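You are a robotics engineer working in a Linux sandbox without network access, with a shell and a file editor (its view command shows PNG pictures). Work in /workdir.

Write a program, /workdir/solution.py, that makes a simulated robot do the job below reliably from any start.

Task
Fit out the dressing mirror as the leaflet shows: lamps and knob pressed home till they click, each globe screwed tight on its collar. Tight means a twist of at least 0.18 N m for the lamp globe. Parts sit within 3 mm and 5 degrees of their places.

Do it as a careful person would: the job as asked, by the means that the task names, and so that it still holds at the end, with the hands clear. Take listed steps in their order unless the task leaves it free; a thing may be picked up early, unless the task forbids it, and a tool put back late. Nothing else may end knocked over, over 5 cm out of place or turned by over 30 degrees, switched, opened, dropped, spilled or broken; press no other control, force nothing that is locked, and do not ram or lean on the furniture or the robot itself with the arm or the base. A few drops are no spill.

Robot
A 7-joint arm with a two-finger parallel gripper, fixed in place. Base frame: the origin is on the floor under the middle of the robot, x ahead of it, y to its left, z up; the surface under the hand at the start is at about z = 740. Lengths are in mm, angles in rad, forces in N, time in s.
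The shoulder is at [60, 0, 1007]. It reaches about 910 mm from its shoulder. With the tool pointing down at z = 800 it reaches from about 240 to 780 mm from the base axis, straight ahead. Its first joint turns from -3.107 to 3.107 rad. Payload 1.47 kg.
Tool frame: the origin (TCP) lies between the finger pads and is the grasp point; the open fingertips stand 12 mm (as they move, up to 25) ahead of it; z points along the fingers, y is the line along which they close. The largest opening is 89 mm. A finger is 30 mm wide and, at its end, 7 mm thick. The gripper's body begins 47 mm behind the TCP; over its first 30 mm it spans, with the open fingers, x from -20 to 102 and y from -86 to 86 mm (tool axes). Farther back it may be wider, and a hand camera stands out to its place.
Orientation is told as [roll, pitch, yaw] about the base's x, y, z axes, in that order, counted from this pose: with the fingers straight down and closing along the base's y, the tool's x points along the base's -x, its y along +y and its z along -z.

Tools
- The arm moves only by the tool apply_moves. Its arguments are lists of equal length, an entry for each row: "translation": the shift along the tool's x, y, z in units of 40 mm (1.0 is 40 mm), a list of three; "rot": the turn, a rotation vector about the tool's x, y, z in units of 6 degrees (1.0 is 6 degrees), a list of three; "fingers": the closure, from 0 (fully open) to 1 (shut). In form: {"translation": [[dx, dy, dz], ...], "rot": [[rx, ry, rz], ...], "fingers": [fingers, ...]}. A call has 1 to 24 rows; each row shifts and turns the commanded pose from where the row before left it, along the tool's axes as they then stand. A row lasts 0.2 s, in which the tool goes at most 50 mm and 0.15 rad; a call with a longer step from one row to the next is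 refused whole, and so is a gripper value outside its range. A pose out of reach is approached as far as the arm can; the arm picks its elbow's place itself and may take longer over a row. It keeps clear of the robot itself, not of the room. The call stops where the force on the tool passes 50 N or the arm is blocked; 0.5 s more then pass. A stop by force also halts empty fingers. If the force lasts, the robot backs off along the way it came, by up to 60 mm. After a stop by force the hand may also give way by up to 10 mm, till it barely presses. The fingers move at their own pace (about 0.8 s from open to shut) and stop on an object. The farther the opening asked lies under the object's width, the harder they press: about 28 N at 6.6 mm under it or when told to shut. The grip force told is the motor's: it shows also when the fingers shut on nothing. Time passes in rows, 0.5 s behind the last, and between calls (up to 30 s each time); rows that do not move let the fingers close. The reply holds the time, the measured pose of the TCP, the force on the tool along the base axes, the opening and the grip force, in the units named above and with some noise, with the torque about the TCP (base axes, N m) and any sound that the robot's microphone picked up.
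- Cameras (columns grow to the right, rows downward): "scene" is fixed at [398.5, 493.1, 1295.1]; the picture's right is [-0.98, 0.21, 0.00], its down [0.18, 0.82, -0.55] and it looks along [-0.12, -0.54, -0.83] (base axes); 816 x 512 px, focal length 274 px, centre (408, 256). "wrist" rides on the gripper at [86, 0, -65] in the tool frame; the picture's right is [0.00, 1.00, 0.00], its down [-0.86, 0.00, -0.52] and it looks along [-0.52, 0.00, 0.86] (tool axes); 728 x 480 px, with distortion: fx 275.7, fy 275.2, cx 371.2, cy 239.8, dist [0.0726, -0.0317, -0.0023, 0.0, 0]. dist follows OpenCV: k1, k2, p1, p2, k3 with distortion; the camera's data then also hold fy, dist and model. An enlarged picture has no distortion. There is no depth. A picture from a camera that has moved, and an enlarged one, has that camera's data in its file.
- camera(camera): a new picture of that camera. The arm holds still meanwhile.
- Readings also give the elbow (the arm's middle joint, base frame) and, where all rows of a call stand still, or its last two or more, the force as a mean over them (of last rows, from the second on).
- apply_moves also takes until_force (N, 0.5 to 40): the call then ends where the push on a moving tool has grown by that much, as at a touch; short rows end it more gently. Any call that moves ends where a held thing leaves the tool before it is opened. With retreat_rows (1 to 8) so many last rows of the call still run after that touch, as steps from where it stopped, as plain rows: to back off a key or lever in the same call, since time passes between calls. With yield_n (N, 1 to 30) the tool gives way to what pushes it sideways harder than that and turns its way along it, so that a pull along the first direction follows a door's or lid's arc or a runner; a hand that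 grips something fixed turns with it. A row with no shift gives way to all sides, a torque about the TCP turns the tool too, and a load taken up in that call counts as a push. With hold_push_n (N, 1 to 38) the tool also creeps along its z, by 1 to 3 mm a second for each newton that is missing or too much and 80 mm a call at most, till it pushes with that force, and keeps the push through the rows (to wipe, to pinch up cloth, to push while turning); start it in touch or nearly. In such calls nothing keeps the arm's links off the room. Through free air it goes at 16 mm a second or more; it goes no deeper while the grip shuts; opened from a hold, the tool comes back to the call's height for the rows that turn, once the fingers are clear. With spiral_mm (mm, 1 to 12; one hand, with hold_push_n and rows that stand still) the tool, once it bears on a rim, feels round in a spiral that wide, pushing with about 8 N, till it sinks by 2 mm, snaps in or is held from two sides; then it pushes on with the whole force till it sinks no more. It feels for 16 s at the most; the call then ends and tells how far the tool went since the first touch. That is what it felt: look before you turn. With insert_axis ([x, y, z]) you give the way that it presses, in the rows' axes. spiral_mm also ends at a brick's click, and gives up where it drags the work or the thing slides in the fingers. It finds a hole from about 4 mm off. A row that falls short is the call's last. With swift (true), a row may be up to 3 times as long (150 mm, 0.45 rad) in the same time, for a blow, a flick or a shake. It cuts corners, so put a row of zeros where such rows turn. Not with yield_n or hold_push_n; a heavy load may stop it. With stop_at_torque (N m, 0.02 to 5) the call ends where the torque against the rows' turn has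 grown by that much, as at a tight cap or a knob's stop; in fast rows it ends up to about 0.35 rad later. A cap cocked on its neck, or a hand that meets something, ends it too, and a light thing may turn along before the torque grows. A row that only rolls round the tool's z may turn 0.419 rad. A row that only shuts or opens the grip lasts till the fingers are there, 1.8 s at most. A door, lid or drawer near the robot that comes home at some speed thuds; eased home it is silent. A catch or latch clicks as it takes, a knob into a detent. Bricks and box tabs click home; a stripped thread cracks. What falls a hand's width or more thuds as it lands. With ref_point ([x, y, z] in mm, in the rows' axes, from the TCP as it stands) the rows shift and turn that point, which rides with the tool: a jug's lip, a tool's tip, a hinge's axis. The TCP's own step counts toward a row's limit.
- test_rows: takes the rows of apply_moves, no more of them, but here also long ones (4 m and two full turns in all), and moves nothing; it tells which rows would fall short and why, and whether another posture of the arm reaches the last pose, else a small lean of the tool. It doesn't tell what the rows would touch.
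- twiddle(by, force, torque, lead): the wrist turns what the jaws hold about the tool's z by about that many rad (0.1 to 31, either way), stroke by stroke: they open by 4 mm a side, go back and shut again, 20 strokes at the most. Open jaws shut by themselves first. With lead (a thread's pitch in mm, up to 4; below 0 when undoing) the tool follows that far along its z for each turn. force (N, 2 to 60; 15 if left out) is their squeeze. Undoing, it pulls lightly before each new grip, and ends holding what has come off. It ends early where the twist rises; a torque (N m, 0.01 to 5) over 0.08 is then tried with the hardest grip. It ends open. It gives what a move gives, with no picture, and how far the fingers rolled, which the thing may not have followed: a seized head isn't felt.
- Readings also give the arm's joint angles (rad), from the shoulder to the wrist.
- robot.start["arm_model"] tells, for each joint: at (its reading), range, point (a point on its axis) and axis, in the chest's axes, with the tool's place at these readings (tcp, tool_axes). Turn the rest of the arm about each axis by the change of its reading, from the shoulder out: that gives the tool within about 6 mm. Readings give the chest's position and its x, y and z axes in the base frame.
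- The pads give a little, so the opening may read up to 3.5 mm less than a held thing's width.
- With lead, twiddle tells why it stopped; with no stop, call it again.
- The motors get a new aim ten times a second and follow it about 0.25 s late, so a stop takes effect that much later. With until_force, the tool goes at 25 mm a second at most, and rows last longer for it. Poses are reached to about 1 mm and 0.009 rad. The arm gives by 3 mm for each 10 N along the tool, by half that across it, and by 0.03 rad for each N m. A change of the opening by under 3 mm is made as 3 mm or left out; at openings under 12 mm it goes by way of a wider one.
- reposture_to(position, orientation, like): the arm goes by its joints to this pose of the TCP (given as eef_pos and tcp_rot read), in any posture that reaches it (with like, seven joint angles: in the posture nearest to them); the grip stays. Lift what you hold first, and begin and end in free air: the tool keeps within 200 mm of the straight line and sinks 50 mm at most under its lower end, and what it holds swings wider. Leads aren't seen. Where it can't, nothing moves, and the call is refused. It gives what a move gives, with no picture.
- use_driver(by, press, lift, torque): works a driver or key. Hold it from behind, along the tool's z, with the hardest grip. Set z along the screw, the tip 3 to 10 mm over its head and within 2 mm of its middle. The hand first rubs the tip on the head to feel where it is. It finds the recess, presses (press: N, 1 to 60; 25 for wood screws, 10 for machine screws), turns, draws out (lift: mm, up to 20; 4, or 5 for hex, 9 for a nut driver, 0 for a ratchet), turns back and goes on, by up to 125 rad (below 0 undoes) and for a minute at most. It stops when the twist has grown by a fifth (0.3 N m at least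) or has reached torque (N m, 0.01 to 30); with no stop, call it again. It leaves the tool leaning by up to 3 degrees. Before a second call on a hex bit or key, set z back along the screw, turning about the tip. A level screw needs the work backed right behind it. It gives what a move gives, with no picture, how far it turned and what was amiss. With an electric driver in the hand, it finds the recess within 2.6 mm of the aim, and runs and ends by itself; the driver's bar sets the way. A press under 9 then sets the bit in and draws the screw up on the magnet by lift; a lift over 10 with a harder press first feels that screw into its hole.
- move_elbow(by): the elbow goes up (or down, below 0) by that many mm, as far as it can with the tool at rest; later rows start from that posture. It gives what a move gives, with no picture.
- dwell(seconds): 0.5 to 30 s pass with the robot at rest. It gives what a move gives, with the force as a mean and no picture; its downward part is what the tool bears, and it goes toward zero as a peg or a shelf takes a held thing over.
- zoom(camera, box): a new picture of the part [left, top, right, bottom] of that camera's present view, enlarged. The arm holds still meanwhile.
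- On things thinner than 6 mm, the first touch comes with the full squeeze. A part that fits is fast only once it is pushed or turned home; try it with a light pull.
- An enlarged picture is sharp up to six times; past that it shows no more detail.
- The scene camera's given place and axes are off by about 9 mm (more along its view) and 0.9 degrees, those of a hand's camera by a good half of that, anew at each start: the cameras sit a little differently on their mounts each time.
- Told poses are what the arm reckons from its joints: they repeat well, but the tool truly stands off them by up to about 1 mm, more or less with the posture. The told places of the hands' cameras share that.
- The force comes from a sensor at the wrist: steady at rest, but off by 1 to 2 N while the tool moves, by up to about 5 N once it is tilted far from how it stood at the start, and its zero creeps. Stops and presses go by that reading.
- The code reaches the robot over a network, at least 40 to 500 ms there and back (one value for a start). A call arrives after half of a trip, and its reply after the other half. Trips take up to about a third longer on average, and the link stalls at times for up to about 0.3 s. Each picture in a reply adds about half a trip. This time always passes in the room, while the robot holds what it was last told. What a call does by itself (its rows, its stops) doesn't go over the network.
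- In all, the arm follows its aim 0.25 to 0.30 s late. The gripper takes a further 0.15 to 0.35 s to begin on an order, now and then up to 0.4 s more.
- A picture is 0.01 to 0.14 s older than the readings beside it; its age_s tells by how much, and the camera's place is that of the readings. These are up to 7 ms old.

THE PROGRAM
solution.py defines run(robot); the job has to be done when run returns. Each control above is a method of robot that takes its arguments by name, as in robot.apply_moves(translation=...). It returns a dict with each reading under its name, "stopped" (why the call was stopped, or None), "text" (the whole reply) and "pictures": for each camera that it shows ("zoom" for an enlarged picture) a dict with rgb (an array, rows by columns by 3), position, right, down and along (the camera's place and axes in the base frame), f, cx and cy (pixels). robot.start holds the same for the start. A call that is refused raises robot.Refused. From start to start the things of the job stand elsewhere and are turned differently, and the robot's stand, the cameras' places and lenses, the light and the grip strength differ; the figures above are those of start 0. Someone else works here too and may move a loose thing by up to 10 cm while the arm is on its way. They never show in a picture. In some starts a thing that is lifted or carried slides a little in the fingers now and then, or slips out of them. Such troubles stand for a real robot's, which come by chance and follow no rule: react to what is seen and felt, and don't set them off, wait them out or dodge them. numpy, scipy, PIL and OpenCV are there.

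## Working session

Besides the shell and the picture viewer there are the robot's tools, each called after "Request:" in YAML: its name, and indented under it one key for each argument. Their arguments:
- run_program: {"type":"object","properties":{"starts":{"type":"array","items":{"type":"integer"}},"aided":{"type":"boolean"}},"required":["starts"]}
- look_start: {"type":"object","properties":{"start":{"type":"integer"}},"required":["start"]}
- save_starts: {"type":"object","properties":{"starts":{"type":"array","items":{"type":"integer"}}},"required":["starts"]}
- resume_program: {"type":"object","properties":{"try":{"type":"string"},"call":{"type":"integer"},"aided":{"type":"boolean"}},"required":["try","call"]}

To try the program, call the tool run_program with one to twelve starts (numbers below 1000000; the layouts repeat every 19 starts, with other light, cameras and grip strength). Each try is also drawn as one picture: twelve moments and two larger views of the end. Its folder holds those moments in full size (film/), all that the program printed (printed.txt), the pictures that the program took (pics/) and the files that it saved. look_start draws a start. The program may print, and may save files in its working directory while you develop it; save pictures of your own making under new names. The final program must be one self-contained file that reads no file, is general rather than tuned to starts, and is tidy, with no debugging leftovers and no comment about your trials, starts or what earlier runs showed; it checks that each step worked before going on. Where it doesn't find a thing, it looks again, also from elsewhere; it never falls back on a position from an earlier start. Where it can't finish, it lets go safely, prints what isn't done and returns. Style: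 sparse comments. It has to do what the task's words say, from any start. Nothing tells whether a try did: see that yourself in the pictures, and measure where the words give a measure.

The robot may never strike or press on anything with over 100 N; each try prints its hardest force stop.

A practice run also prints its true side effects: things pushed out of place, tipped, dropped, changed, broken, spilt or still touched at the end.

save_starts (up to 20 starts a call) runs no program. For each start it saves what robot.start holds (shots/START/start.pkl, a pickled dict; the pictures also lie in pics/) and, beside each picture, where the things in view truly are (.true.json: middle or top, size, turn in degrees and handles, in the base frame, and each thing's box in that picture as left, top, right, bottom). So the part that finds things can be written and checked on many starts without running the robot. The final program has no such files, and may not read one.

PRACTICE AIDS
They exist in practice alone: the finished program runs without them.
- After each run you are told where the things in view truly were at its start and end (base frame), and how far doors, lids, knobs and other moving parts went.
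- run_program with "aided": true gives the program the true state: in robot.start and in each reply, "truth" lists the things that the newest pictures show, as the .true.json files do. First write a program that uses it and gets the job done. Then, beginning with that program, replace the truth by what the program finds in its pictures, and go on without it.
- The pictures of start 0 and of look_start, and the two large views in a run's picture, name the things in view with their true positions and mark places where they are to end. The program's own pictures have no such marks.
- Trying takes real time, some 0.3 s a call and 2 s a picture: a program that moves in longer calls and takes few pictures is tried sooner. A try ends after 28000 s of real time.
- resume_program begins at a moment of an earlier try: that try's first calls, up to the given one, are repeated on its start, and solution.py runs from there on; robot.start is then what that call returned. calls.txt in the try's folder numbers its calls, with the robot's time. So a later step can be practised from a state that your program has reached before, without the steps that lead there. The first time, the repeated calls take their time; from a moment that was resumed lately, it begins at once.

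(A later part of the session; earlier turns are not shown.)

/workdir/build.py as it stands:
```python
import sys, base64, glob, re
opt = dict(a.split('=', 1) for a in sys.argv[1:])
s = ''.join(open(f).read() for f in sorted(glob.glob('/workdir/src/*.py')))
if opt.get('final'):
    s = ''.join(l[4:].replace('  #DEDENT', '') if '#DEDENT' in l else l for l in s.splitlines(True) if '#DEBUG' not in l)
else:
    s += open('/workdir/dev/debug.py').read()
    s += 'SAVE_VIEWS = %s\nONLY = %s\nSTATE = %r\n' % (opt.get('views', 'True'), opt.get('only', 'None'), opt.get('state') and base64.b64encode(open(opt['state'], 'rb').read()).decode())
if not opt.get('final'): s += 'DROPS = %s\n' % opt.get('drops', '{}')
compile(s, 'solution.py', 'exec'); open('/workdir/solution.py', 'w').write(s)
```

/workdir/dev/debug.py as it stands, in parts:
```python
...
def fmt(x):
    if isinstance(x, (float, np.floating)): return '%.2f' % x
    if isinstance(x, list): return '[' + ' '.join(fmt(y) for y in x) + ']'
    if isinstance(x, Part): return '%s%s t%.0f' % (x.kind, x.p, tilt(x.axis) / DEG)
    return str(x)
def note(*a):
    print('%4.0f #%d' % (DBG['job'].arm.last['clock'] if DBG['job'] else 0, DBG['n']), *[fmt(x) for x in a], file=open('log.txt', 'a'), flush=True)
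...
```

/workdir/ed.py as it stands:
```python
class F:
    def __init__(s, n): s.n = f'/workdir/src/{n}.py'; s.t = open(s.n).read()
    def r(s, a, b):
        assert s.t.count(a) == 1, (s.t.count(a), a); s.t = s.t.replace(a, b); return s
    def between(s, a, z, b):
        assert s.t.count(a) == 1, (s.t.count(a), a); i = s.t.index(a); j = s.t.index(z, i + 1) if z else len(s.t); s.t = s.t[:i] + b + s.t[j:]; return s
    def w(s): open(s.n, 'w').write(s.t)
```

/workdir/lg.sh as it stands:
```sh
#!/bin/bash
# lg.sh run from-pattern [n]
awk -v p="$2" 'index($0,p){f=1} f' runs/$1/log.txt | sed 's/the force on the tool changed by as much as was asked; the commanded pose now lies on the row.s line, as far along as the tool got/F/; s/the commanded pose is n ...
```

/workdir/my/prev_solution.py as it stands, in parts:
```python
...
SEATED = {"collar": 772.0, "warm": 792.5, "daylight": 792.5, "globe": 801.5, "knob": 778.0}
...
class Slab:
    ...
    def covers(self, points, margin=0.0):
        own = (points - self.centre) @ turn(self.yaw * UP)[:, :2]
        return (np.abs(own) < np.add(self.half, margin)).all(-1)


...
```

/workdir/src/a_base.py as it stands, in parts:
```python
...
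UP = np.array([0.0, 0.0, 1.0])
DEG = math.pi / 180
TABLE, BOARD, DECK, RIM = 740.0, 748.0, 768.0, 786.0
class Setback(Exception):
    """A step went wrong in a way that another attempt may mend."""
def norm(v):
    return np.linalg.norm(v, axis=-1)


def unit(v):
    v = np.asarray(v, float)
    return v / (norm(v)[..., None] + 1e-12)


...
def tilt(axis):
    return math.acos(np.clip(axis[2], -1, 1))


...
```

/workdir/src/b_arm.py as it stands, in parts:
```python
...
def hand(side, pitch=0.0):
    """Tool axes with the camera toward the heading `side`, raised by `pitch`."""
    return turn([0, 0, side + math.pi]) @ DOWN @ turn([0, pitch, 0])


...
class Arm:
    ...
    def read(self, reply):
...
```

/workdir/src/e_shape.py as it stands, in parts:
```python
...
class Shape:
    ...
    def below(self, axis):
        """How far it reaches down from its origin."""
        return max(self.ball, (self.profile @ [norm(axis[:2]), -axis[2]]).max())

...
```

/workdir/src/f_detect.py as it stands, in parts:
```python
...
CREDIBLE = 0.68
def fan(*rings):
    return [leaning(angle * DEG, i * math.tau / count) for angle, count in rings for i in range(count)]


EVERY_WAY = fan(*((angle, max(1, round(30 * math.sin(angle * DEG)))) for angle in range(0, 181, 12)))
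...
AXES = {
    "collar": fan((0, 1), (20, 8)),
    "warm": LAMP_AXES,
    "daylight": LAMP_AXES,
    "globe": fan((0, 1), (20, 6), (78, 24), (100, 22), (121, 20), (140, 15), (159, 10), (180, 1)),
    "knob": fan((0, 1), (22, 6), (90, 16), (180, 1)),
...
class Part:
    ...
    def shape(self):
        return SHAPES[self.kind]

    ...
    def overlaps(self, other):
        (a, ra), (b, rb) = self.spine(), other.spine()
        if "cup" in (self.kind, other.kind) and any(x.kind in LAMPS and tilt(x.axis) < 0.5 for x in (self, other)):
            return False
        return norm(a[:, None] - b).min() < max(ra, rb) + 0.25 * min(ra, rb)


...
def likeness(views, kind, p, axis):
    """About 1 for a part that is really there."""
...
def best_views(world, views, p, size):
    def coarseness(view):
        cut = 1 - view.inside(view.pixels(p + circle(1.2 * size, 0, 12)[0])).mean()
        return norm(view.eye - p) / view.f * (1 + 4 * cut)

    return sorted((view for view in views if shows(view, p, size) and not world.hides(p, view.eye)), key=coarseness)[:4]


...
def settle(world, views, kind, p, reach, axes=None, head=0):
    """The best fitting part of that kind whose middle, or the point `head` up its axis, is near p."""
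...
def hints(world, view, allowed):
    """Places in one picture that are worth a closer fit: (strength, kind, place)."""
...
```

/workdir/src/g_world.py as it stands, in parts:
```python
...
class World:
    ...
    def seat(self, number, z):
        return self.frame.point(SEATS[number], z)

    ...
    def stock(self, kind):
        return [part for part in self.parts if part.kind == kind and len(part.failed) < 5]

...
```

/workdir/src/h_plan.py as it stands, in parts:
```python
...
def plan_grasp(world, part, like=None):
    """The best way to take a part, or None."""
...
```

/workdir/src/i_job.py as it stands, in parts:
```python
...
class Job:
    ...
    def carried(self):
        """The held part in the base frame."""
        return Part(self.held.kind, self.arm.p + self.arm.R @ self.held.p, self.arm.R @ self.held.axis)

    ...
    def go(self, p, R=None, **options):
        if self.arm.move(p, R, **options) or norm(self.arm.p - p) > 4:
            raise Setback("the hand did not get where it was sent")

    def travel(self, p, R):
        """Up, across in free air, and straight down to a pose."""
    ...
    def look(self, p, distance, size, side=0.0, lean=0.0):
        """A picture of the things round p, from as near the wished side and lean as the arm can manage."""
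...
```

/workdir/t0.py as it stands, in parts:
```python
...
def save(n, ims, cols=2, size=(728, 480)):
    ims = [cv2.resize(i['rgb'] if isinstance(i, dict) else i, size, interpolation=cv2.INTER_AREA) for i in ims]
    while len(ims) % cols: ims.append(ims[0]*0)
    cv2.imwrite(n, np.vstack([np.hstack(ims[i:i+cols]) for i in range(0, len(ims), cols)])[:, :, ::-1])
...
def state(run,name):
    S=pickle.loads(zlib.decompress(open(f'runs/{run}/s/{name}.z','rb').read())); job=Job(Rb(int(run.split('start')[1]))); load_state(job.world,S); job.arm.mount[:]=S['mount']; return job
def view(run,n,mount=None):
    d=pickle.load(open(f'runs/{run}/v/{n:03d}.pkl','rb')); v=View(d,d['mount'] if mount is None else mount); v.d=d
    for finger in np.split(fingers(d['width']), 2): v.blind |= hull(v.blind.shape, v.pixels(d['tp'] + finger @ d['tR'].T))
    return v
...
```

```bash
cd /workdir; ./lg.sh 044_start38 'TROUBLE' 40; ./lg.sh 044_start41 'TROUBLE' 24; ls runs/044_start38 runs/044_start38/s; nproc
```

```text
 161 #23 TROUBLE the arm was stopped on its way
 161 #23   at [491.9 282.6 854.3] 0.00 test: the held thing left the tool ] | joints allow a turn about the tool's z of: [2.094, -4.887] | chest position: [-0.0, 0.0, 1007.1] | chest axes: [
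 162 #23 TROUBLE the collar slipped from the fingers
 162 #23   at [491.9 282.6 854.2] 0.00 None 
 169 #25 frame [575.5 165.6 768. ] 0.01 [-3.5  0.3 -3.8  0.2  1.4 -0.4  0.2] 8 [0.4 0.5 0.7]
 176 #27 stock + cup(580,390,761 t0 1.03) - cup[580.3 390.4 761.7] t0
 220 #29 hover collar[493.2 379.2 751.7] t1 1.05 0.95 (([ 0.2,  0.2, -0.3]), 0)
 220 #29 grasp collar [493.2 379.2 751.7] 0.91 cost 2.62 pitch 0.67 39.77 49.77 [-0.5  0.  22.1]
 228 #29 shut 38.00 [0.10 0.30 0.00]
 234 #30 held [ 0.3 -0.7  0.4] 0.13 1.28 -0.56 [0.91 0.91 0.59 0.59 0.40]
 234 #30 seat [ 0.2 -0.3  0. ] 0.36
 238 #30 insert collar 1 room 18.00 depth -8.25 off [-0.3  0. ] [0.00 0.10 0.50] True 
 241 #31 held [ 0.2  0.3 -0.2] 1.28 1.82 -0.69 [0.91 0.91 0.70 0.91 0.41]
 241 #31 seat [ 0.1 -0.6  0. ] 0.34
 245 #31 insert collar 1 room 18.00 depth -8.55 off [ 0.2 -0.1] [-0.40 0.10 0.60] True 
 248 #32 held [-0.2 -0.2 -0.3] 1.82 1.94 -0.61 [0.91 0.91 0.67 0.57 0.39]
 248 #32 seat [ 0.1 -0.3  0. ] 0.34
 252 #32 insert collar 1 room 18.00 depth -8.93 off [0.2 0.5] [-0.30 0.20 0.10] True 
 254 #32 TROUBLE the collar does not go onto its seat
 254 #32   at [494.8 280.2 850.6] 38.00 None 
 260 #33 held [-1.2  0.8 -0.1] 1.94 2.82 -1.10 [0.99 0.99 0.94 0.99 0.48]
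 260 #33 seat [ 0.3  0.4 -0. ] 0.18
 269 #35 frame [575.3 165.6 768. ] 0.04 [-3.5  0.3 -3.8  0.2  1.4 -0.4  0.2] 9 [0.2 0.3 0.5]
 275 #35 insert collar 1 room 17.54 depth -8.81 off [ 0.3 -0.5] [-0.20 0.10 0.30] True 
 279 #36 held [ 0.1 -0.1  0.1] 2.82 2.57 -0.97 [0.99 0.99 0.99 0.99 0.45]
 279 #36 seat [0.7 0.5 0. ] 0.18
 288 #38 frame [575.3 165.8 768. ] 0.06 [-3.5  0.3 -3.8  0.2  1.4 -0.4  0.2] 9 [0.1 0.3 0.6]
 293 #38 insert collar 1 room 17.74 depth -8.84 off [-0.1  0.1] [0.20 0.10 0.10] True 
 296 #39 held [-0.5  0.1  0.1] 2.57 2.08 -0.52 [0.99 0.99 0.99 0.68 0.45]
 296 #39 seat [ 0.6  6.  -0. ] 0.19
 305 #41 frame [575.3 165.6 768. ] 0.03 [-3.5  0.3 -3.8  0.2  1.4 -0.4  0.2] 9 [0.2 0.5 0.7]
 311 #41 insert collar 1 room 18.00 depth -8.73 off [ 0.7 -1. ] [0.20 0.20 0.20] True 
 314 #41 TROUBLE the collar does not go onto its seat
 314 #41   at [493.9 280.8 850.4] 38.00 None 
 320 #42 held [ 1.1 -0.9 -0.1] 2.08 1.46 -0.19 [1.02 1.02 1.02 0.67 0.45]
 326 #42 lay False [ 0.4  0.4 -0.2] collar[ 574.4 -295.6  744.1] t0 1.46
 340 #44 hover collar[ 574.3 -295.1  744.4] t1 1.15 1.15 (([0.3, 0.9, 0.4]), 0)
 340 #44 grasp collar [ 574.3 -295.1  744.4] 1.14 cost 2.16 pitch 1.14 39.70 49.70 [-0.6 -0.  21.3]
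 347 #44 shut 39.50 [0.20 0.40 -0.30]
 354 #45 held [-0.2 -0.5  0.8] 0.30 1.60 0.09 [0.98 0.98 0.61 0.62 0.43]
 145 #23 TROUBLE the arm was stopped on its way
 145 #23   at [489.6  45.6 853.3] 0.00 test: the held thing left the tool  | joints allow a turn about the tool's z of: [5.061, -1.047] | chest position: [-0.0, -0.1, 1007.1] | chest axes: [
 146 #23 TROUBLE the collar slipped from the fingers
 146 #23   at [489.6  45.6 853.3] 0.00 None 
 153 #25 frame [604.1 126.8 768. ] 88.40 [-0.7  1.5  2.4 -0.8  1.3 -0.1 -0.8] 6 [0.2 0.4 0.4]
 197 #29 hover collar[563.9 405.6 751.4] t1 1.03 0.99 (([-1.1,  0.6, -0.6]), 0)
 197 #29 grasp collar [563.9 405.6 751.4] 1.07 cost 3.32 pitch 0.48 39.77 49.77 [-0.5  0.  22.6]
 204 #29 shut 39.60 [0.10 -0.20 0.10]
 207 #30 held [-0.1 -0.6 -0.5] 0.04 0.57 -0.67 [0.99 0.99 0.63 0.65 0.45]
 207 #30 seat [ 0.1 -0.3  0. ] 0.34
 211 #30 insert collar 1 room 18.00 depth -8.78 off [0.7 0.1] [-0.50 0.00 1.60] True 
 213 #31 held [ 0.2 -0.   0.4] 0.57 1.61 -0.49 [1.00 1.00 1.00 1.00 0.44]
 213 #31 seat [0.3 0.  0. ] 0.35
 217 #31 insert collar 1 room 18.00 depth -8.66 off [-0.6 -0. ] [0.30 -0.10 0.90] True 
 219 #32 held [-0.5  0.   0. ] 1.61 2.08 -0.52 [0.99 0.99 0.99 0.99 0.46]
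 219 #32 seat [ 0.2 -0.   0. ] 0.34
 223 #32 insert collar 1 room 18.00 depth -8.44 off [-0.2  0.2] [0.20 0.40 0.70] True 
 224 #32 TROUBLE the collar does not go onto its seat
 224 #32   at [487.1  50.9 851.6] 39.60 None 
 226 #33 held [0.5 0.1 0.2] 2.08 2.68 -0.53 [0.96 0.96 0.96 0.67 0.46]
 226 #33 seat [ 0.2 -0.   0. ] 0.32
 233 #35 frame [604.2 126.6 768. ] 88.42 [-0.7  1.5  2.4 -0.8  1.3 -0.1 -0.8] 6 [0.2 0.5 0.6]
 242 #35 insert collar 1 room 18.00 depth -8.17 off [-0.3 -0.2] [0.00 0.20 0.80] True 
 244 #36 held [-0.3  0.  -0.4] 2.68 2.96 -0.52 [0.99 0.99 0.99 0.96 0.47]
runs/044_start38:
c
calls.txt
film
film.png
log.txt
pics
printed.txt
s
solution.py
v

runs/044_start38/s:
collar0.z
collar1.z
2
```

```bash
cd /workdir; cat > t57.py <<'E'
exec(open('t0.py').read())
ims=[]
for run,ns in (('044_start38',(26,27)),('044_start41',(26,27)),('044_start53',(40,41))):
    for n in ns:
        v=view(run,n); ims.append(v.rgb)
        print(run,n,[(t['name'],t['centre'],t['tilt']) for t in v.d['truth'] if 'collar' in t['name']])
save('my/o.png',ims,2)
E
python3 t57.py
```

```text
044_start38 26 [('lamp collar', [531.0, 562.0, 750.0], 18), ('lamp collar', [492.0, 289.0, 783.0], 40), ('lamp collar', [493.0, 379.0, 752.0], 0), ('lamp collar', [447.0, 523.0, 752.0], 0), ('lamp collar', [447.0, 455.0, 752.0], 0), ('lamp collar', [494.0, 50.0, 772.0], 0)]
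044_start38 27 [('lamp collar', [531.0, 562.0, 750.0], 18), ('lamp collar', [492.0, 289.0, 783.0], 40), ('lamp collar', [493.0, 379.0, 752.0], 0), ('lamp collar', [447.0, 523.0, 752.0], 0), ('lamp collar', [447.0, 455.0, 752.0], 0), ('lamp collar', [494.0, 50.0, 772.0], 0)]
044_start41 26 [('lamp collar', [545.0, 493.0, 752.0], 0), ('lamp collar', [565.0, 405.0, 752.0], 0), ('lamp collar', [496.0, 43.0, 783.0], 40), ('lamp collar', [719.0, 43.0, 772.0], 0), ('lamp collar', [473.0, 421.0, 752.0], 0), ('lamp collar', [497.0, 337.0, 752.0], 0)]
044_start41 27 [('lamp collar', [545.0, 493.0, 752.0], 0), ('lamp collar', [565.0, 405.0, 752.0], 0), ('lamp collar', [496.0, 43.0, 783.0], 40), ('lamp collar', [719.0, 43.0, 772.0], 0), ('lamp collar', [473.0, 421.0, 752.0], 0), ('lamp collar', [497.0, 337.0, 752.0], 0)]
044_start53 40 []
044_start53 41 []
```

View /workdir/my/o.png

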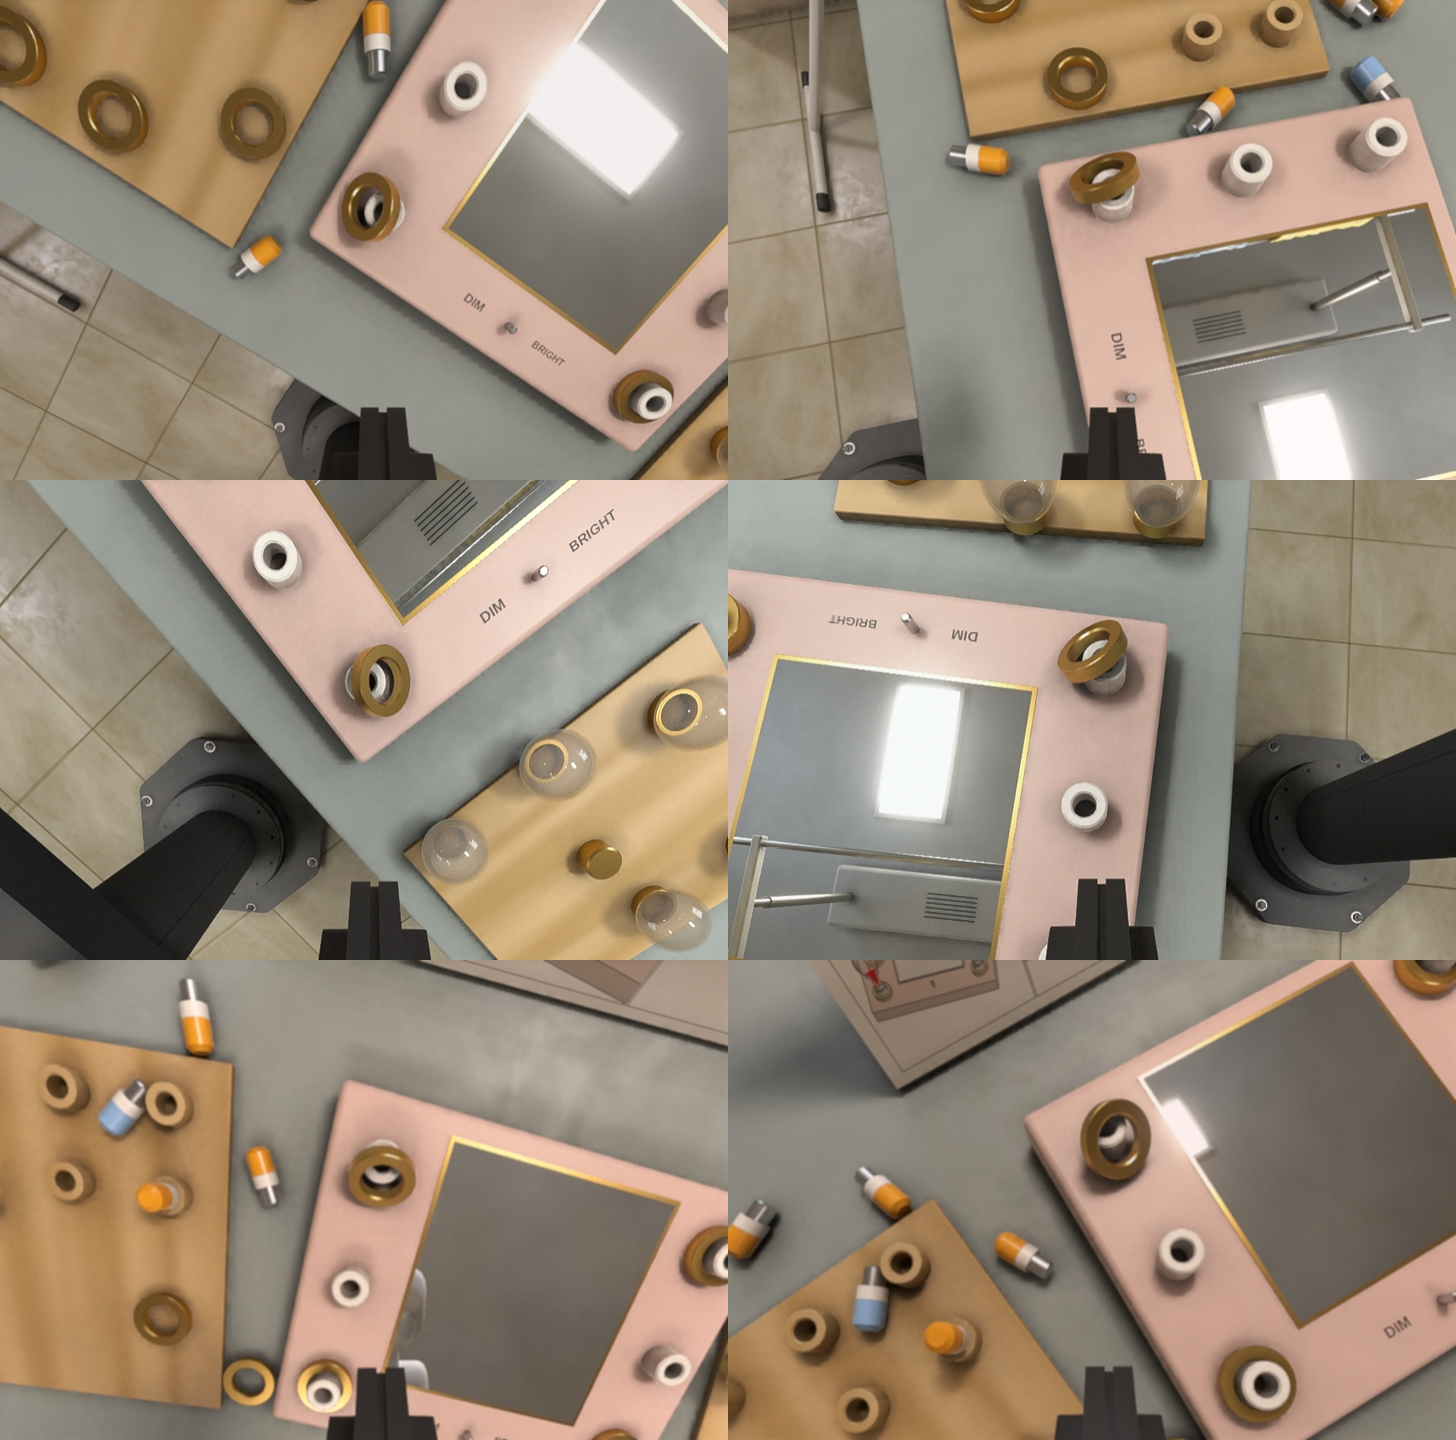

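```bash
cd /workdir; cat > t58.py <<'E'
exec(open('t0.py').read())
for run,ns,st,num in (('044_start38',(26,27),'collar1',1),('044_start41',(26,27),'collar1',1),('044_start53',(40,41),'collar3',3)):
    job=state(run,st); W=job.world; V=[view(run,n) for n in ns]; seat=W.seat(num,783)
    for v in V:
        print(run,[(round(s,2),k,np.round(p-seat)) for s,k,p in hints(W,v,lambda p:True) if norm(p-seat)<35])
    for name,axes in (('old',AXES['collar']),('new',fan((0,1),(20,8),(42,12),(65,14),(88,8))),('all',EVERY_WAY)):
        t=time.time(); x=settle(W,V,'collar',seat,12,axes); print('   ',name,fmt(x),round(x.score,2),[round(likeness([v],'collar',x.p,x.axis),2) for v in V],round(time.time()-t,2))
        if name=='all':
            g=plan_grasp(W,x); print('   grasp',g and (g.cost,math.asin(g.R[2,0])/DEG,g.width,g.opening))
E
python3 t58.py; ./sm.sh 044_start46 | cut -c1-420
```

```text
044_start38 [(np.float32(0.7), 'globe', array([ -3.,  14., -12.])), (np.float32(0.62), 'globe', array([ -7.,   9., -12.])), (np.float32(0.76), 'globe', array([ -4.,  14., -17.])), (np.float32(0.75), 'globe', array([ -7.,   9., -17.])), (np.float32(0.61), 'globe', array([-16.,  13., -17.])), (np.float32(0.41), 'knob', array([ -3.,  12., -28.])), (np.float32(0.34), 'knob', array([-12.,   9., -28.])), (np.float32(0.33), 'cup', array([ -5.,  11., -21.])), (np.float32(0.32), 'cup', array([-13.,   9., -21.])), (np.float32(0.38), 'collar', array([  3.,  14., -11.])), (np.float32(0.59), 'collar', array([ -3.,  10., -11.])), (np.float32(0.67), 'globe', array([-5.,  8., 10.])), (np.float32(0.53), 'globe', array([ 8., 13.,  5.])), (np.float32(0.7), 'globe', array([ 1., 12.,  5.])), (np.float32(0.79), 'globe', array([-5., 15.,  5.])), (np.float32(0.54), 'globe', array([-5.,  3.,  5.])), (np.float32(0.72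), 'globe', array([-9.,  9.,  5.])), (np.float32(0.58), 'globe', array([-9., -0.,  5.])), (np.float32(0.52), 'knob', array([-2.,  9., -6.])), (np.float32(0.48), 'knob', array([-6., 13., -6.])), (np.float32(0.48), 'knob', array([ 0.,  4., -6.])), (np.float32(0.55), 'knob', array([-9.,  8., -6.])), (np.float32(0.32), 'cup', array([ 4., 13.,  1.])), (np.float32(0.45), 'cup', array([-2.,  8.,  1.])), (np.float32(0.39), 'cup', array([-0., -0.,  1.])), (np.float32(0.49), 'cup', array([-10.,   8.,   1.]))]
044_start38 [(np.float32(0.33), 'knob', array([ -8.,  18., -28.])), (np.float32(0.31), 'cup', array([-11.,  25., -21.])), (np.float32(0.34), 'collar', array([ -3.,  19., -25.])), (np.float32(0.41), 'collar', array([  3.,  14., -25.])), (np.float32(0.53), 'globe', array([ 1., 12., -9.])), (np.float32(0.5), 'globe', array([-3.,  7., -9.])), (np.float32(0.36), 'knob', array([  5.,  18., -20.])), (np.float32(0.48), 'knob', array([  1.,   8., -20.])), (np.float32(0.39), 'cup', array([  1.,   9., -13.]))]
    old collar[492.57 288.65 780.26] t25 0.46 [np.float64(0.52), np.float64(0.38)] 0.24
    new collar[492.12 289.48 783.54] t40 1.01 [np.float64(1.01), np.float64(0.98)] 0.32
    all collar[492.22 289.27 783.31] t139 1.07 [np.float64(1.09), np.float64(1.01)] 1.02
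   grasp (np.float64(24.16802554076078), 0.0, np.float64(39.76986288781786), np.float64(49.76986288781786))
044_start41 [(np.float32(0.37), 'collar', array([ -0.,  -1., -11.])), (np.float32(0.58), 'globe', array([-1.,  2., 10.])), (np.float32(0.46), 'knob', array([-0., -1., -6.])), (np.float32(0.41), 'cup', array([0., 0., 1.])), (np.float32(0.53), 'collar', array([  7.,  -5., -11.])), (np.float32(0.48), 'collar', array([ -0.,  -1., -11.])), (np.float32(0.54), 'globe', array([12., -6., 10.])), (np.float32(0.66), 'globe', array([ 3., -1., 10.])), (np.float32(0.63), 'globe', array([ 4., -1.,  5.])), (np.float32(0.49), 'globe', array([ 17., -13.,   5.])), (np.float32(0.51), 'globe', array([ -3., -11.,   5.])), (np.float32(0.51), 'globe', array([ -8., -12.,   5.])), (np.float32(0.33), 'knob', array([13., -1., -6.])), (np.float32(0.45), 'knob', array([ 7., -5., -6.])), (np.float32(0.51), 'knob', array([-1., -1., -6.])), (np.float32(0.38), 'knob', array([  6., -12.,  -6.])), (np.float32(0.41), 'cup', array([ 7., -5.,  1.])), (np.float32(0.32), 'cup', array([ 11., -10.,   1.])), (np.float32(0.4), 'cup', array([-1., -1.,  1.])), (np.float32(0.35), 'cup', array([  6., -13.,   1.]))]
044_start41 [(np.float32(0.54), 'globe', array([ 7., -6., -9.])), (np.float32(0.36), 'collar', array([ -3.,  -9., -33.])), (np.float32(0.5), 'globe', array([ -2.,  -8., -12.])), (np.float32(0.58), 'globe', array([  9., -11., -17.])), (np.float32(0.52), 'globe', array([-12., -11., -17.])), (np.float32(0.77), 'globe', array([ -3.,  -9., -17.])), (np.float32(0.54), 'globe', array([  6.,  -2., -17.])), (np.float32(0.34), 'knob', array([  2., -14., -28.])), (np.float32(0.33), 'knob', array([ -3.,  -6., -28.]))]
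    old collar[494.24  45.19 785.8 ] t26 0.49 [np.float64(0.55), np.float64(0.42)] 0.24
    new collar[495.11  44.1  783.8 ] t40 1.03 [np.float64(1.04), np.float64(0.99)] 0.33
    all collar[495.1   44.11 783.81] t40 1.03 [np.float64(1.04), np.float64(0.99)] 1.09
   grasp (np.float64(0.24128996057814445), -11.999999999999995, np.float64(39.686603068345114), np.float64(49.686603068345114))
044_start53 [(np.float32(0.55), 'globe', array([-15.,  -3.,  -4.])), (np.float32(0.65), 'globe', array([-9.,  3., -9.])), (np.float32(0.35), 'cup', array([-17.,  -7., -13.])), (np.float32(0.44), 'collar', array([ -0.,  -1., -25.])), (np.float32(0.56), 'collar', array([ -5.,  -7., -25.])), (np.float32(0.69), 'globe', array([-0., -2., -4.])), (np.float32(0.57), 'globe', array([-10.,  -6.,  -4.])), (np.float32(0.64), 'globe', array([ -3., -12.,  -4.])), (np.float32(0.8), 'globe', array([-0., -2., -9.])), (np.float32(0.66), 'globe', array([-7.,  1., -9.])), (np.float32(0.5), 'globe', array([  4., -13.,  -9.])), (np.float32(0.57), 'globe', array([ -2., -11.,  -9.])), (np.float32(0.79), 'globe', array([ -9., -13.,  -9.])), (np.float32(0.49), 'knob', array([ -2.,  -1., -20.])), (np.float32(0.49), 'knob', array([-15.,  -7., -20.])), (np.float32(0.54), 'knob', array([-10., -12., -20.])), (np.float32(0.47), 'cup', array([  0.,  -1., -13.])), (np.float32(0.39), 'cup', array([ -7.,   0., -13.])), (np.float32(0.38), 'cup', array([ -7.,  -5., -13.])), (np.float32(0.35), 'cup', array([ -1., -10., -13.])), (np.float32(0.42), 'cup', array([-12.,  -6., -13.])), (np.float32(0.47), 'cup', array([-19.,  -5., -13.])), (np.float32(0.39), 'cup', array([ -8., -11., -13.])), (np.float32(0.61), 'globe', array([ 5., 25.,  8.])), (np.float32(0.61), 'globe', array([27.,  5.,  8.]))]
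044_start53 [(np.float32(0.51), 'collar', array([  5.,  -5., -11.])), (np.float32(0.54), 'globe', array([ 2., -6., 10.])), (np.float32(0.49), 'globe', array([-4., -9., 10.])), (np.float32(0.49), 'globe', array([-10., -11.,  10.])), (np.float32(0.55), 'globe', array([ 4., -4.,  5.])), (np.float32(0.7), 'globe', array([ -6., -12.,   5.])), (np.float32(0.7), 'globe', array([-11.,  -3.,   5.])), (np.float32(0.57), 'globe', array([-11.,  -9.,   5.])), (np.float32(0.43), 'knob', array([ 8., -7., -6.])), (np.float32(0.47), 'knob', array([ 2., -3., -6.])), (np.float32(0.48), 'knob', array([-2., -7., -6.])), (np.float32(0.48), 'knob', array([-16.,  -5.,  -6.])), (np.float32(0.3), 'cup', array([ 9., -7.,  1.])), (np.float32(0.4), 'cup', array([2., 1., 1.])), (np.float32(0.34), 'cup', array([-2., -4.,  1.])), (np.float32(0.37), 'cup', array([-0., -9.,  1.])), (np.float32(0.34), 'cup', array([-7., -9.,  1.])), (np.float32(0.36), 'cup', array([ -8., -14.,   1.])), (np.float32(0.35), 'cup', array([-17.,  -5.,   1.]))]
    old collar[400.62 581.99 787.72] t39 0.84 [np.float64(0.82), np.float64(0.85)] 0.26
    new collar[401.74 582.19 785.46] t43 0.99 [np.float64(0.96), np.float64(1.0)] 0.35
    all collar[401.88 582.38 785.15] t137 1.02 [np.float64(0.94), np.float64(1.08)] 1.08
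   grasp (np.float64(24.169517623248947), 0.0, np.float64(39.69209688613478), np.float64(49.69209688613478))
##### 044_start46

51s #17 collar0: g(t15 c1 p-3) s.52 ins12/12 i1.04@-1
118s #21 collar1: g(t15 c2 p-3) STOP !!#23 the arm was stopped on its way!! !!#23 the collar slipped from the fingers!! frame g(t0 c2 p-0) s.52 ins18/18 i1.23@-1
246s #32 collar2: g(t0 c2 p-0) s.58 ins18/18 i1.05@0
280s #36 collar3: g(t0 c2 p0) STOP !!#38 the arm was stopped on its way!! !!#38 the collar slipped from the fingers!! frame g(t39 c0 p0) s.54 ins7/7 i1.22@0
387s #46 collar4: g(t0 c2 p-0) s.60 ins18/18 i1.00@0
420s #50 collar5: gone-globe g(t0 c2 p0) s.56 ins18/18 i1.15@-1
458s #54 warm0: g(t90 c5 p-25) s.58 ins7/8 i1.61@2 P21
506s #58 warm1: g(t90 c13 p0) STOP !!#60 the arm was stopped on its way!! !!#60 the warm slipped from the fingers!! g(t90 c4 p-25) s.59 ins8/9 i1.59@2 P30
618s #66 warm2: g(t90 c15 p-25) REF lay g(t90 c5 p-25) s.56 ins7/7 i1.65@2 P22
705s #73 warm3: g(t91 c18 p-1) lay g(t90 c6 p-25) s.61 ins8/7 i1.61@1 P23
787s #81 daylight4: g(t90 c5 p-25) STOP !!#83 the arm was stopped on its way!! !!#83 the daylight slipped from the fingers!! frame g(t90 c15 p25) lay g(t90 c5 p-25) s.57 ins8/8 i1.60@2 P22
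947s #95 daylight5: g(t89 c15 p0) lay g(t90 c5 p-25) s.61 ins10/10 i1.69@2 P32
1030s #102 globe0: g(t1 c0 p0) s.66 ins4/10* tw17.97 tw0.698 i0.89@-2
1145s #106 globe1: g(t1 c0 p0) s.68 ins4/10* tw18.97 i0.88@-2
1258s #110 globe2: g(t1 c0 p0) STOP !!#112 the arm was stopped on its way!! !!#112 the globe slipped from the fingers!! frame g(t1 c0 p0) s.43 !!#119 the hand did not get where it was sent!! !!#119 the hand did not get where it was sent!! lay g(t1 c0 p0) s.45 !!#123 the hand did not get where it was sent!! !!#123 the hand did not get where it was sent!! lay g(t1 c0 p0) s.41 !!#127 the hand did not get where it was se
1483 #135 end real 2748 lay*
```

```bash
cd /workdir; cat > t59.py <<'E'
exec(open('t0.py').read())
run='044_start46'; job=state(run,'globe2'); W=job.world; ims=[]
for ns in ((113,114),(115,116),(113,114,115,116)):
    V=[view(run,n) for n in ns]
    for num in range(6):
        seat=W.seat(num,807); B=best_views(W,V,seat,25)
        if not B: continue
        x=settle(W,V,'globe',seat,9,fan((0,1),(15,6),(30,10)))
        print(ns,num,W.fitted[num][-1],x.p-seat,round(tilt(x.axis)/DEG),round(x.score,2),[(round(float(likeness([v],'globe',x.p,x.axis)),2),round(tilt(unit(v.eye-seat))/DEG)) for v in B])
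save('my/o.png',[view(run,n).rgb for n in (113,114,115,116)],2)
E
python3 t59.py
```

```text
(113, 114) 0 globe [-0.8   0.52 -4.16] 22 0.89 [(0.9, 28), (0.86, 40)]
(113, 114) 1 globe [-0.99 -0.66 -7.09] 3 0.96 [(0.96, 27)]
(113, 114) 2 warm [ 0.48 -0.35 -1.4 ] 2 1.32 [(1.32, 27)]
(113, 114) 3 warm [-3.57 -6.08 -3.54] 23 0.42 [(0.43, 35), (0.37, 26)]
(113, 114) 4 daylight [-7.33  0.94 -9.22] 27 0.54 [(0.7, 23), (0.37, 42)]
(113, 114) 5 daylight [-5.18 -4.16 -3.76] 19 0.53 [(0.93, 20), (0.19, 22)]
(115, 116) 0 globe [-0.3  -2.53 -9.29] 23 0.88 [(0.88, 35)]
(115, 116) 2 warm [-0.22 -1.08 -1.16] 1 1.3 [(1.15, 32), (1.44, 1)]
(115, 116) 4 daylight [-8.13  4.69 -3.24] 30 0.39 [(0.37, 27), (0.36, 19)]
(115, 116) 5 daylight [ 7.66 -1.38 -4.14] 16 0.28 [(0.28, 45)]
(113, 114, 115, 116) 0 globe [ 0.04 -1.35 -6.88] 1 0.91 [(1.01, 35), (0.8, 28), (0.89, 40)]
(113, 114, 115, 116) 1 globe [-0.99 -0.66 -7.09] 3 0.96 [(0.96, 27)]
(113, 114, 115, 116) 2 warm [-0.01 -0.73 -0.99] 1 1.3 [(1.14, 32), (1.41, 1), (1.29, 27)]
(113, 114, 115, 116) 3 warm [-3.57 -6.08 -3.54] 23 0.42 [(0.43, 35), (0.37, 26)]
(113, 114, 115, 116) 4 daylight [-8.05  4.37 -3.42] 29 0.35 [(0.34, 27), (0.36, 19), (0.59, 23), (0.13, 42)]
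(113, 114, 115, 116) 5 daylight [-6.56 -2.52 -9.19] 26 0.29 [(1.0, 20), (0.17, 22), (0.08, 45)]
```

View /workdir/my/o.png

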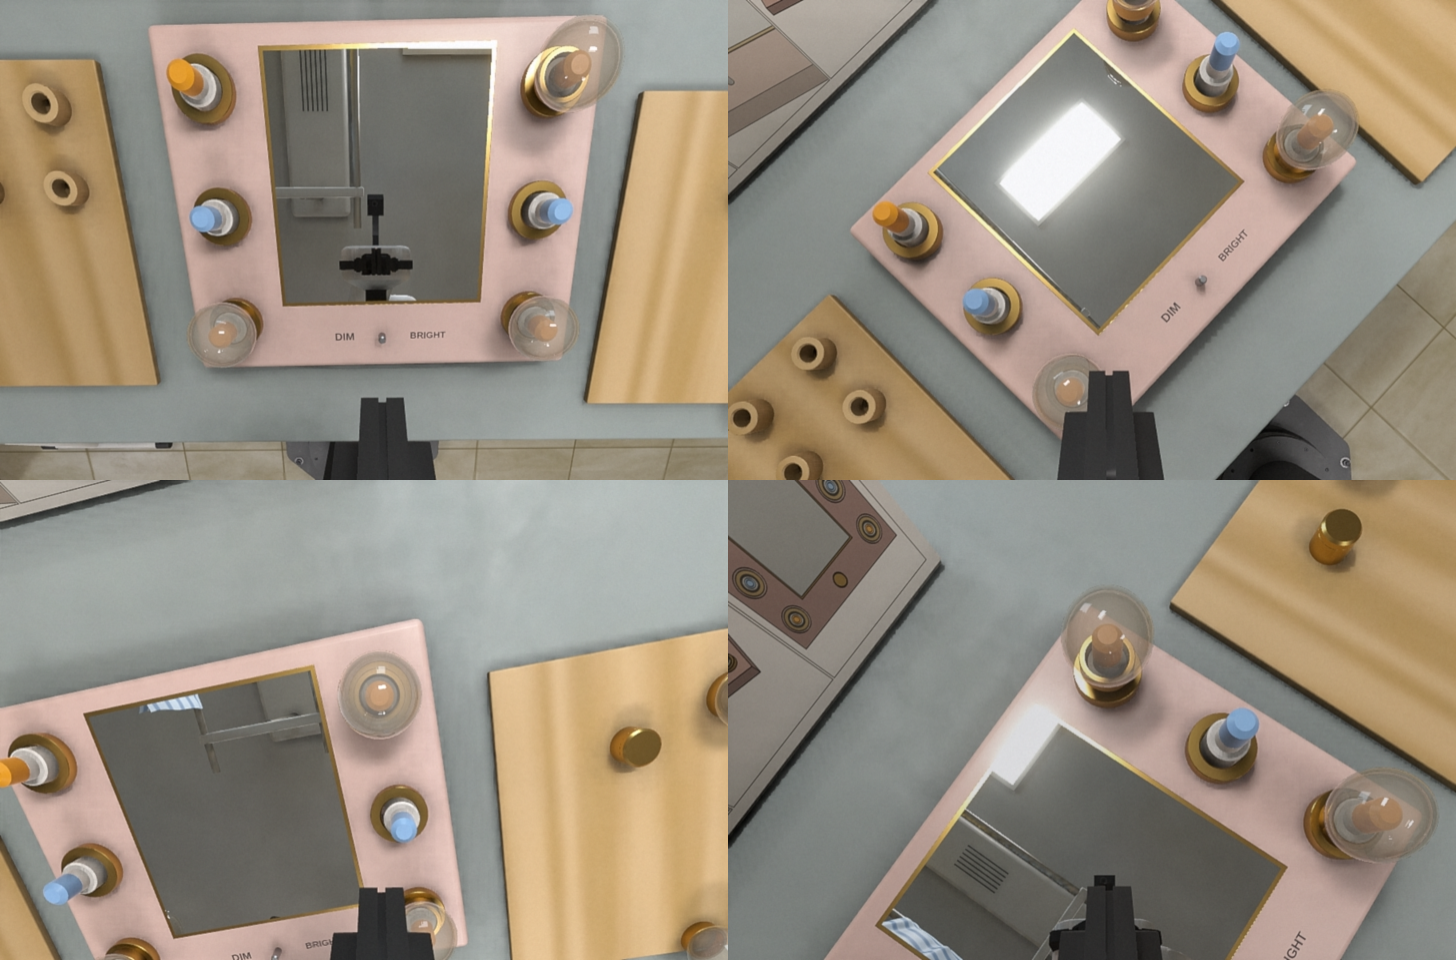

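```bash
cd /workdir; cat > p1.py <<'E'
from ed import F
F('f_detect').r('"collar": fan((0, 1), (20, 8)),','"collar": fan((0, 1), (20, 8), (42, 12), (65, 14), (88, 8)),').r('''    skin = shape.skin(part.p, part.axis, 23)
''','''    if kind == "collar" and part.axis[2] < 0:
        part.axis = -part.axis
    skin = shape.skin(part.p, part.axis, 23)
''').w()
F('i_job').r('''TIGHT = 0.3
''','''HEADROOM = {"collar": 42.0, "warm": 42.0, "daylight": 42.0, "globe": 60.0, "knob": 42.0}
TIGHT = 0.3
''').r('''    def search(self, kind):
''','''    def probe(self, kind, number):
        """Looks from three sides for a part that has come to rest on a seat, and tells whether there is one."""
        world, p = self.world, self.world.seat(number, SEATED[kind] + 8)
        views = [view for side in (0, 1.5, -1.5) for view in self.look(p, 210, 60, side, 0.45)]
        part = settle(world, views, kind, p, 14) if len(views) > 1 else None
        note("PROBE", part, part and part.score)  #DEBUG
        if part is None or part.score < CREDIBLE:
            return False
        world.parts = [x for x in world.parts if not x.overlaps(part)] + [part]
        return True

    def search(self, kind, number):
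''').r('''lean=0.45), on_frame=True)
        for spots''','''lean=0.45), on_frame=True)
            if norm(world.seat(number, BOARD) - place) < 60 and not any(world.frame.covers(x.p) for x in world.stock(kind)):
                self.probe(kind, number)
        for spots''').r('self.search(kind), world.seat','self.search(kind, number), world.seat').r(
'(held.shape.below(UP) + (60 if held.kind == "globe" else 42)) * UP','(held.shape.below(UP) + HEADROOM[held.kind]) * UP').r(
'self.travel(p + (room + 35) * UP, R)','self.travel(p + (room + HEADROOM[held.kind] - 7) * UP, R)').r('''            self.go(arm.aim[0] + 30 * UP)
        raise Setback(f"the {held.kind} does not go''','''            blocked = self.carried().p[2] > entry + 4
            self.go(arm.aim[0] + 30 * UP)
            if blocked and self.probe(held.kind, number):
                return None
        raise Setback(f"the {held.kind} does not go''').r('''gives the seat's middle, or None if the part sits badly in the hand."""''','''gives the seat's middle, or None if it has to be laid down first."""''').w()
E
python3 p1.py && python3 build.py "drops={'collar1':False,'collar3':True,'warm1':False,'daylight4':True,'globe2':False,'knob6':True}"
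```

```text
(no output)
```

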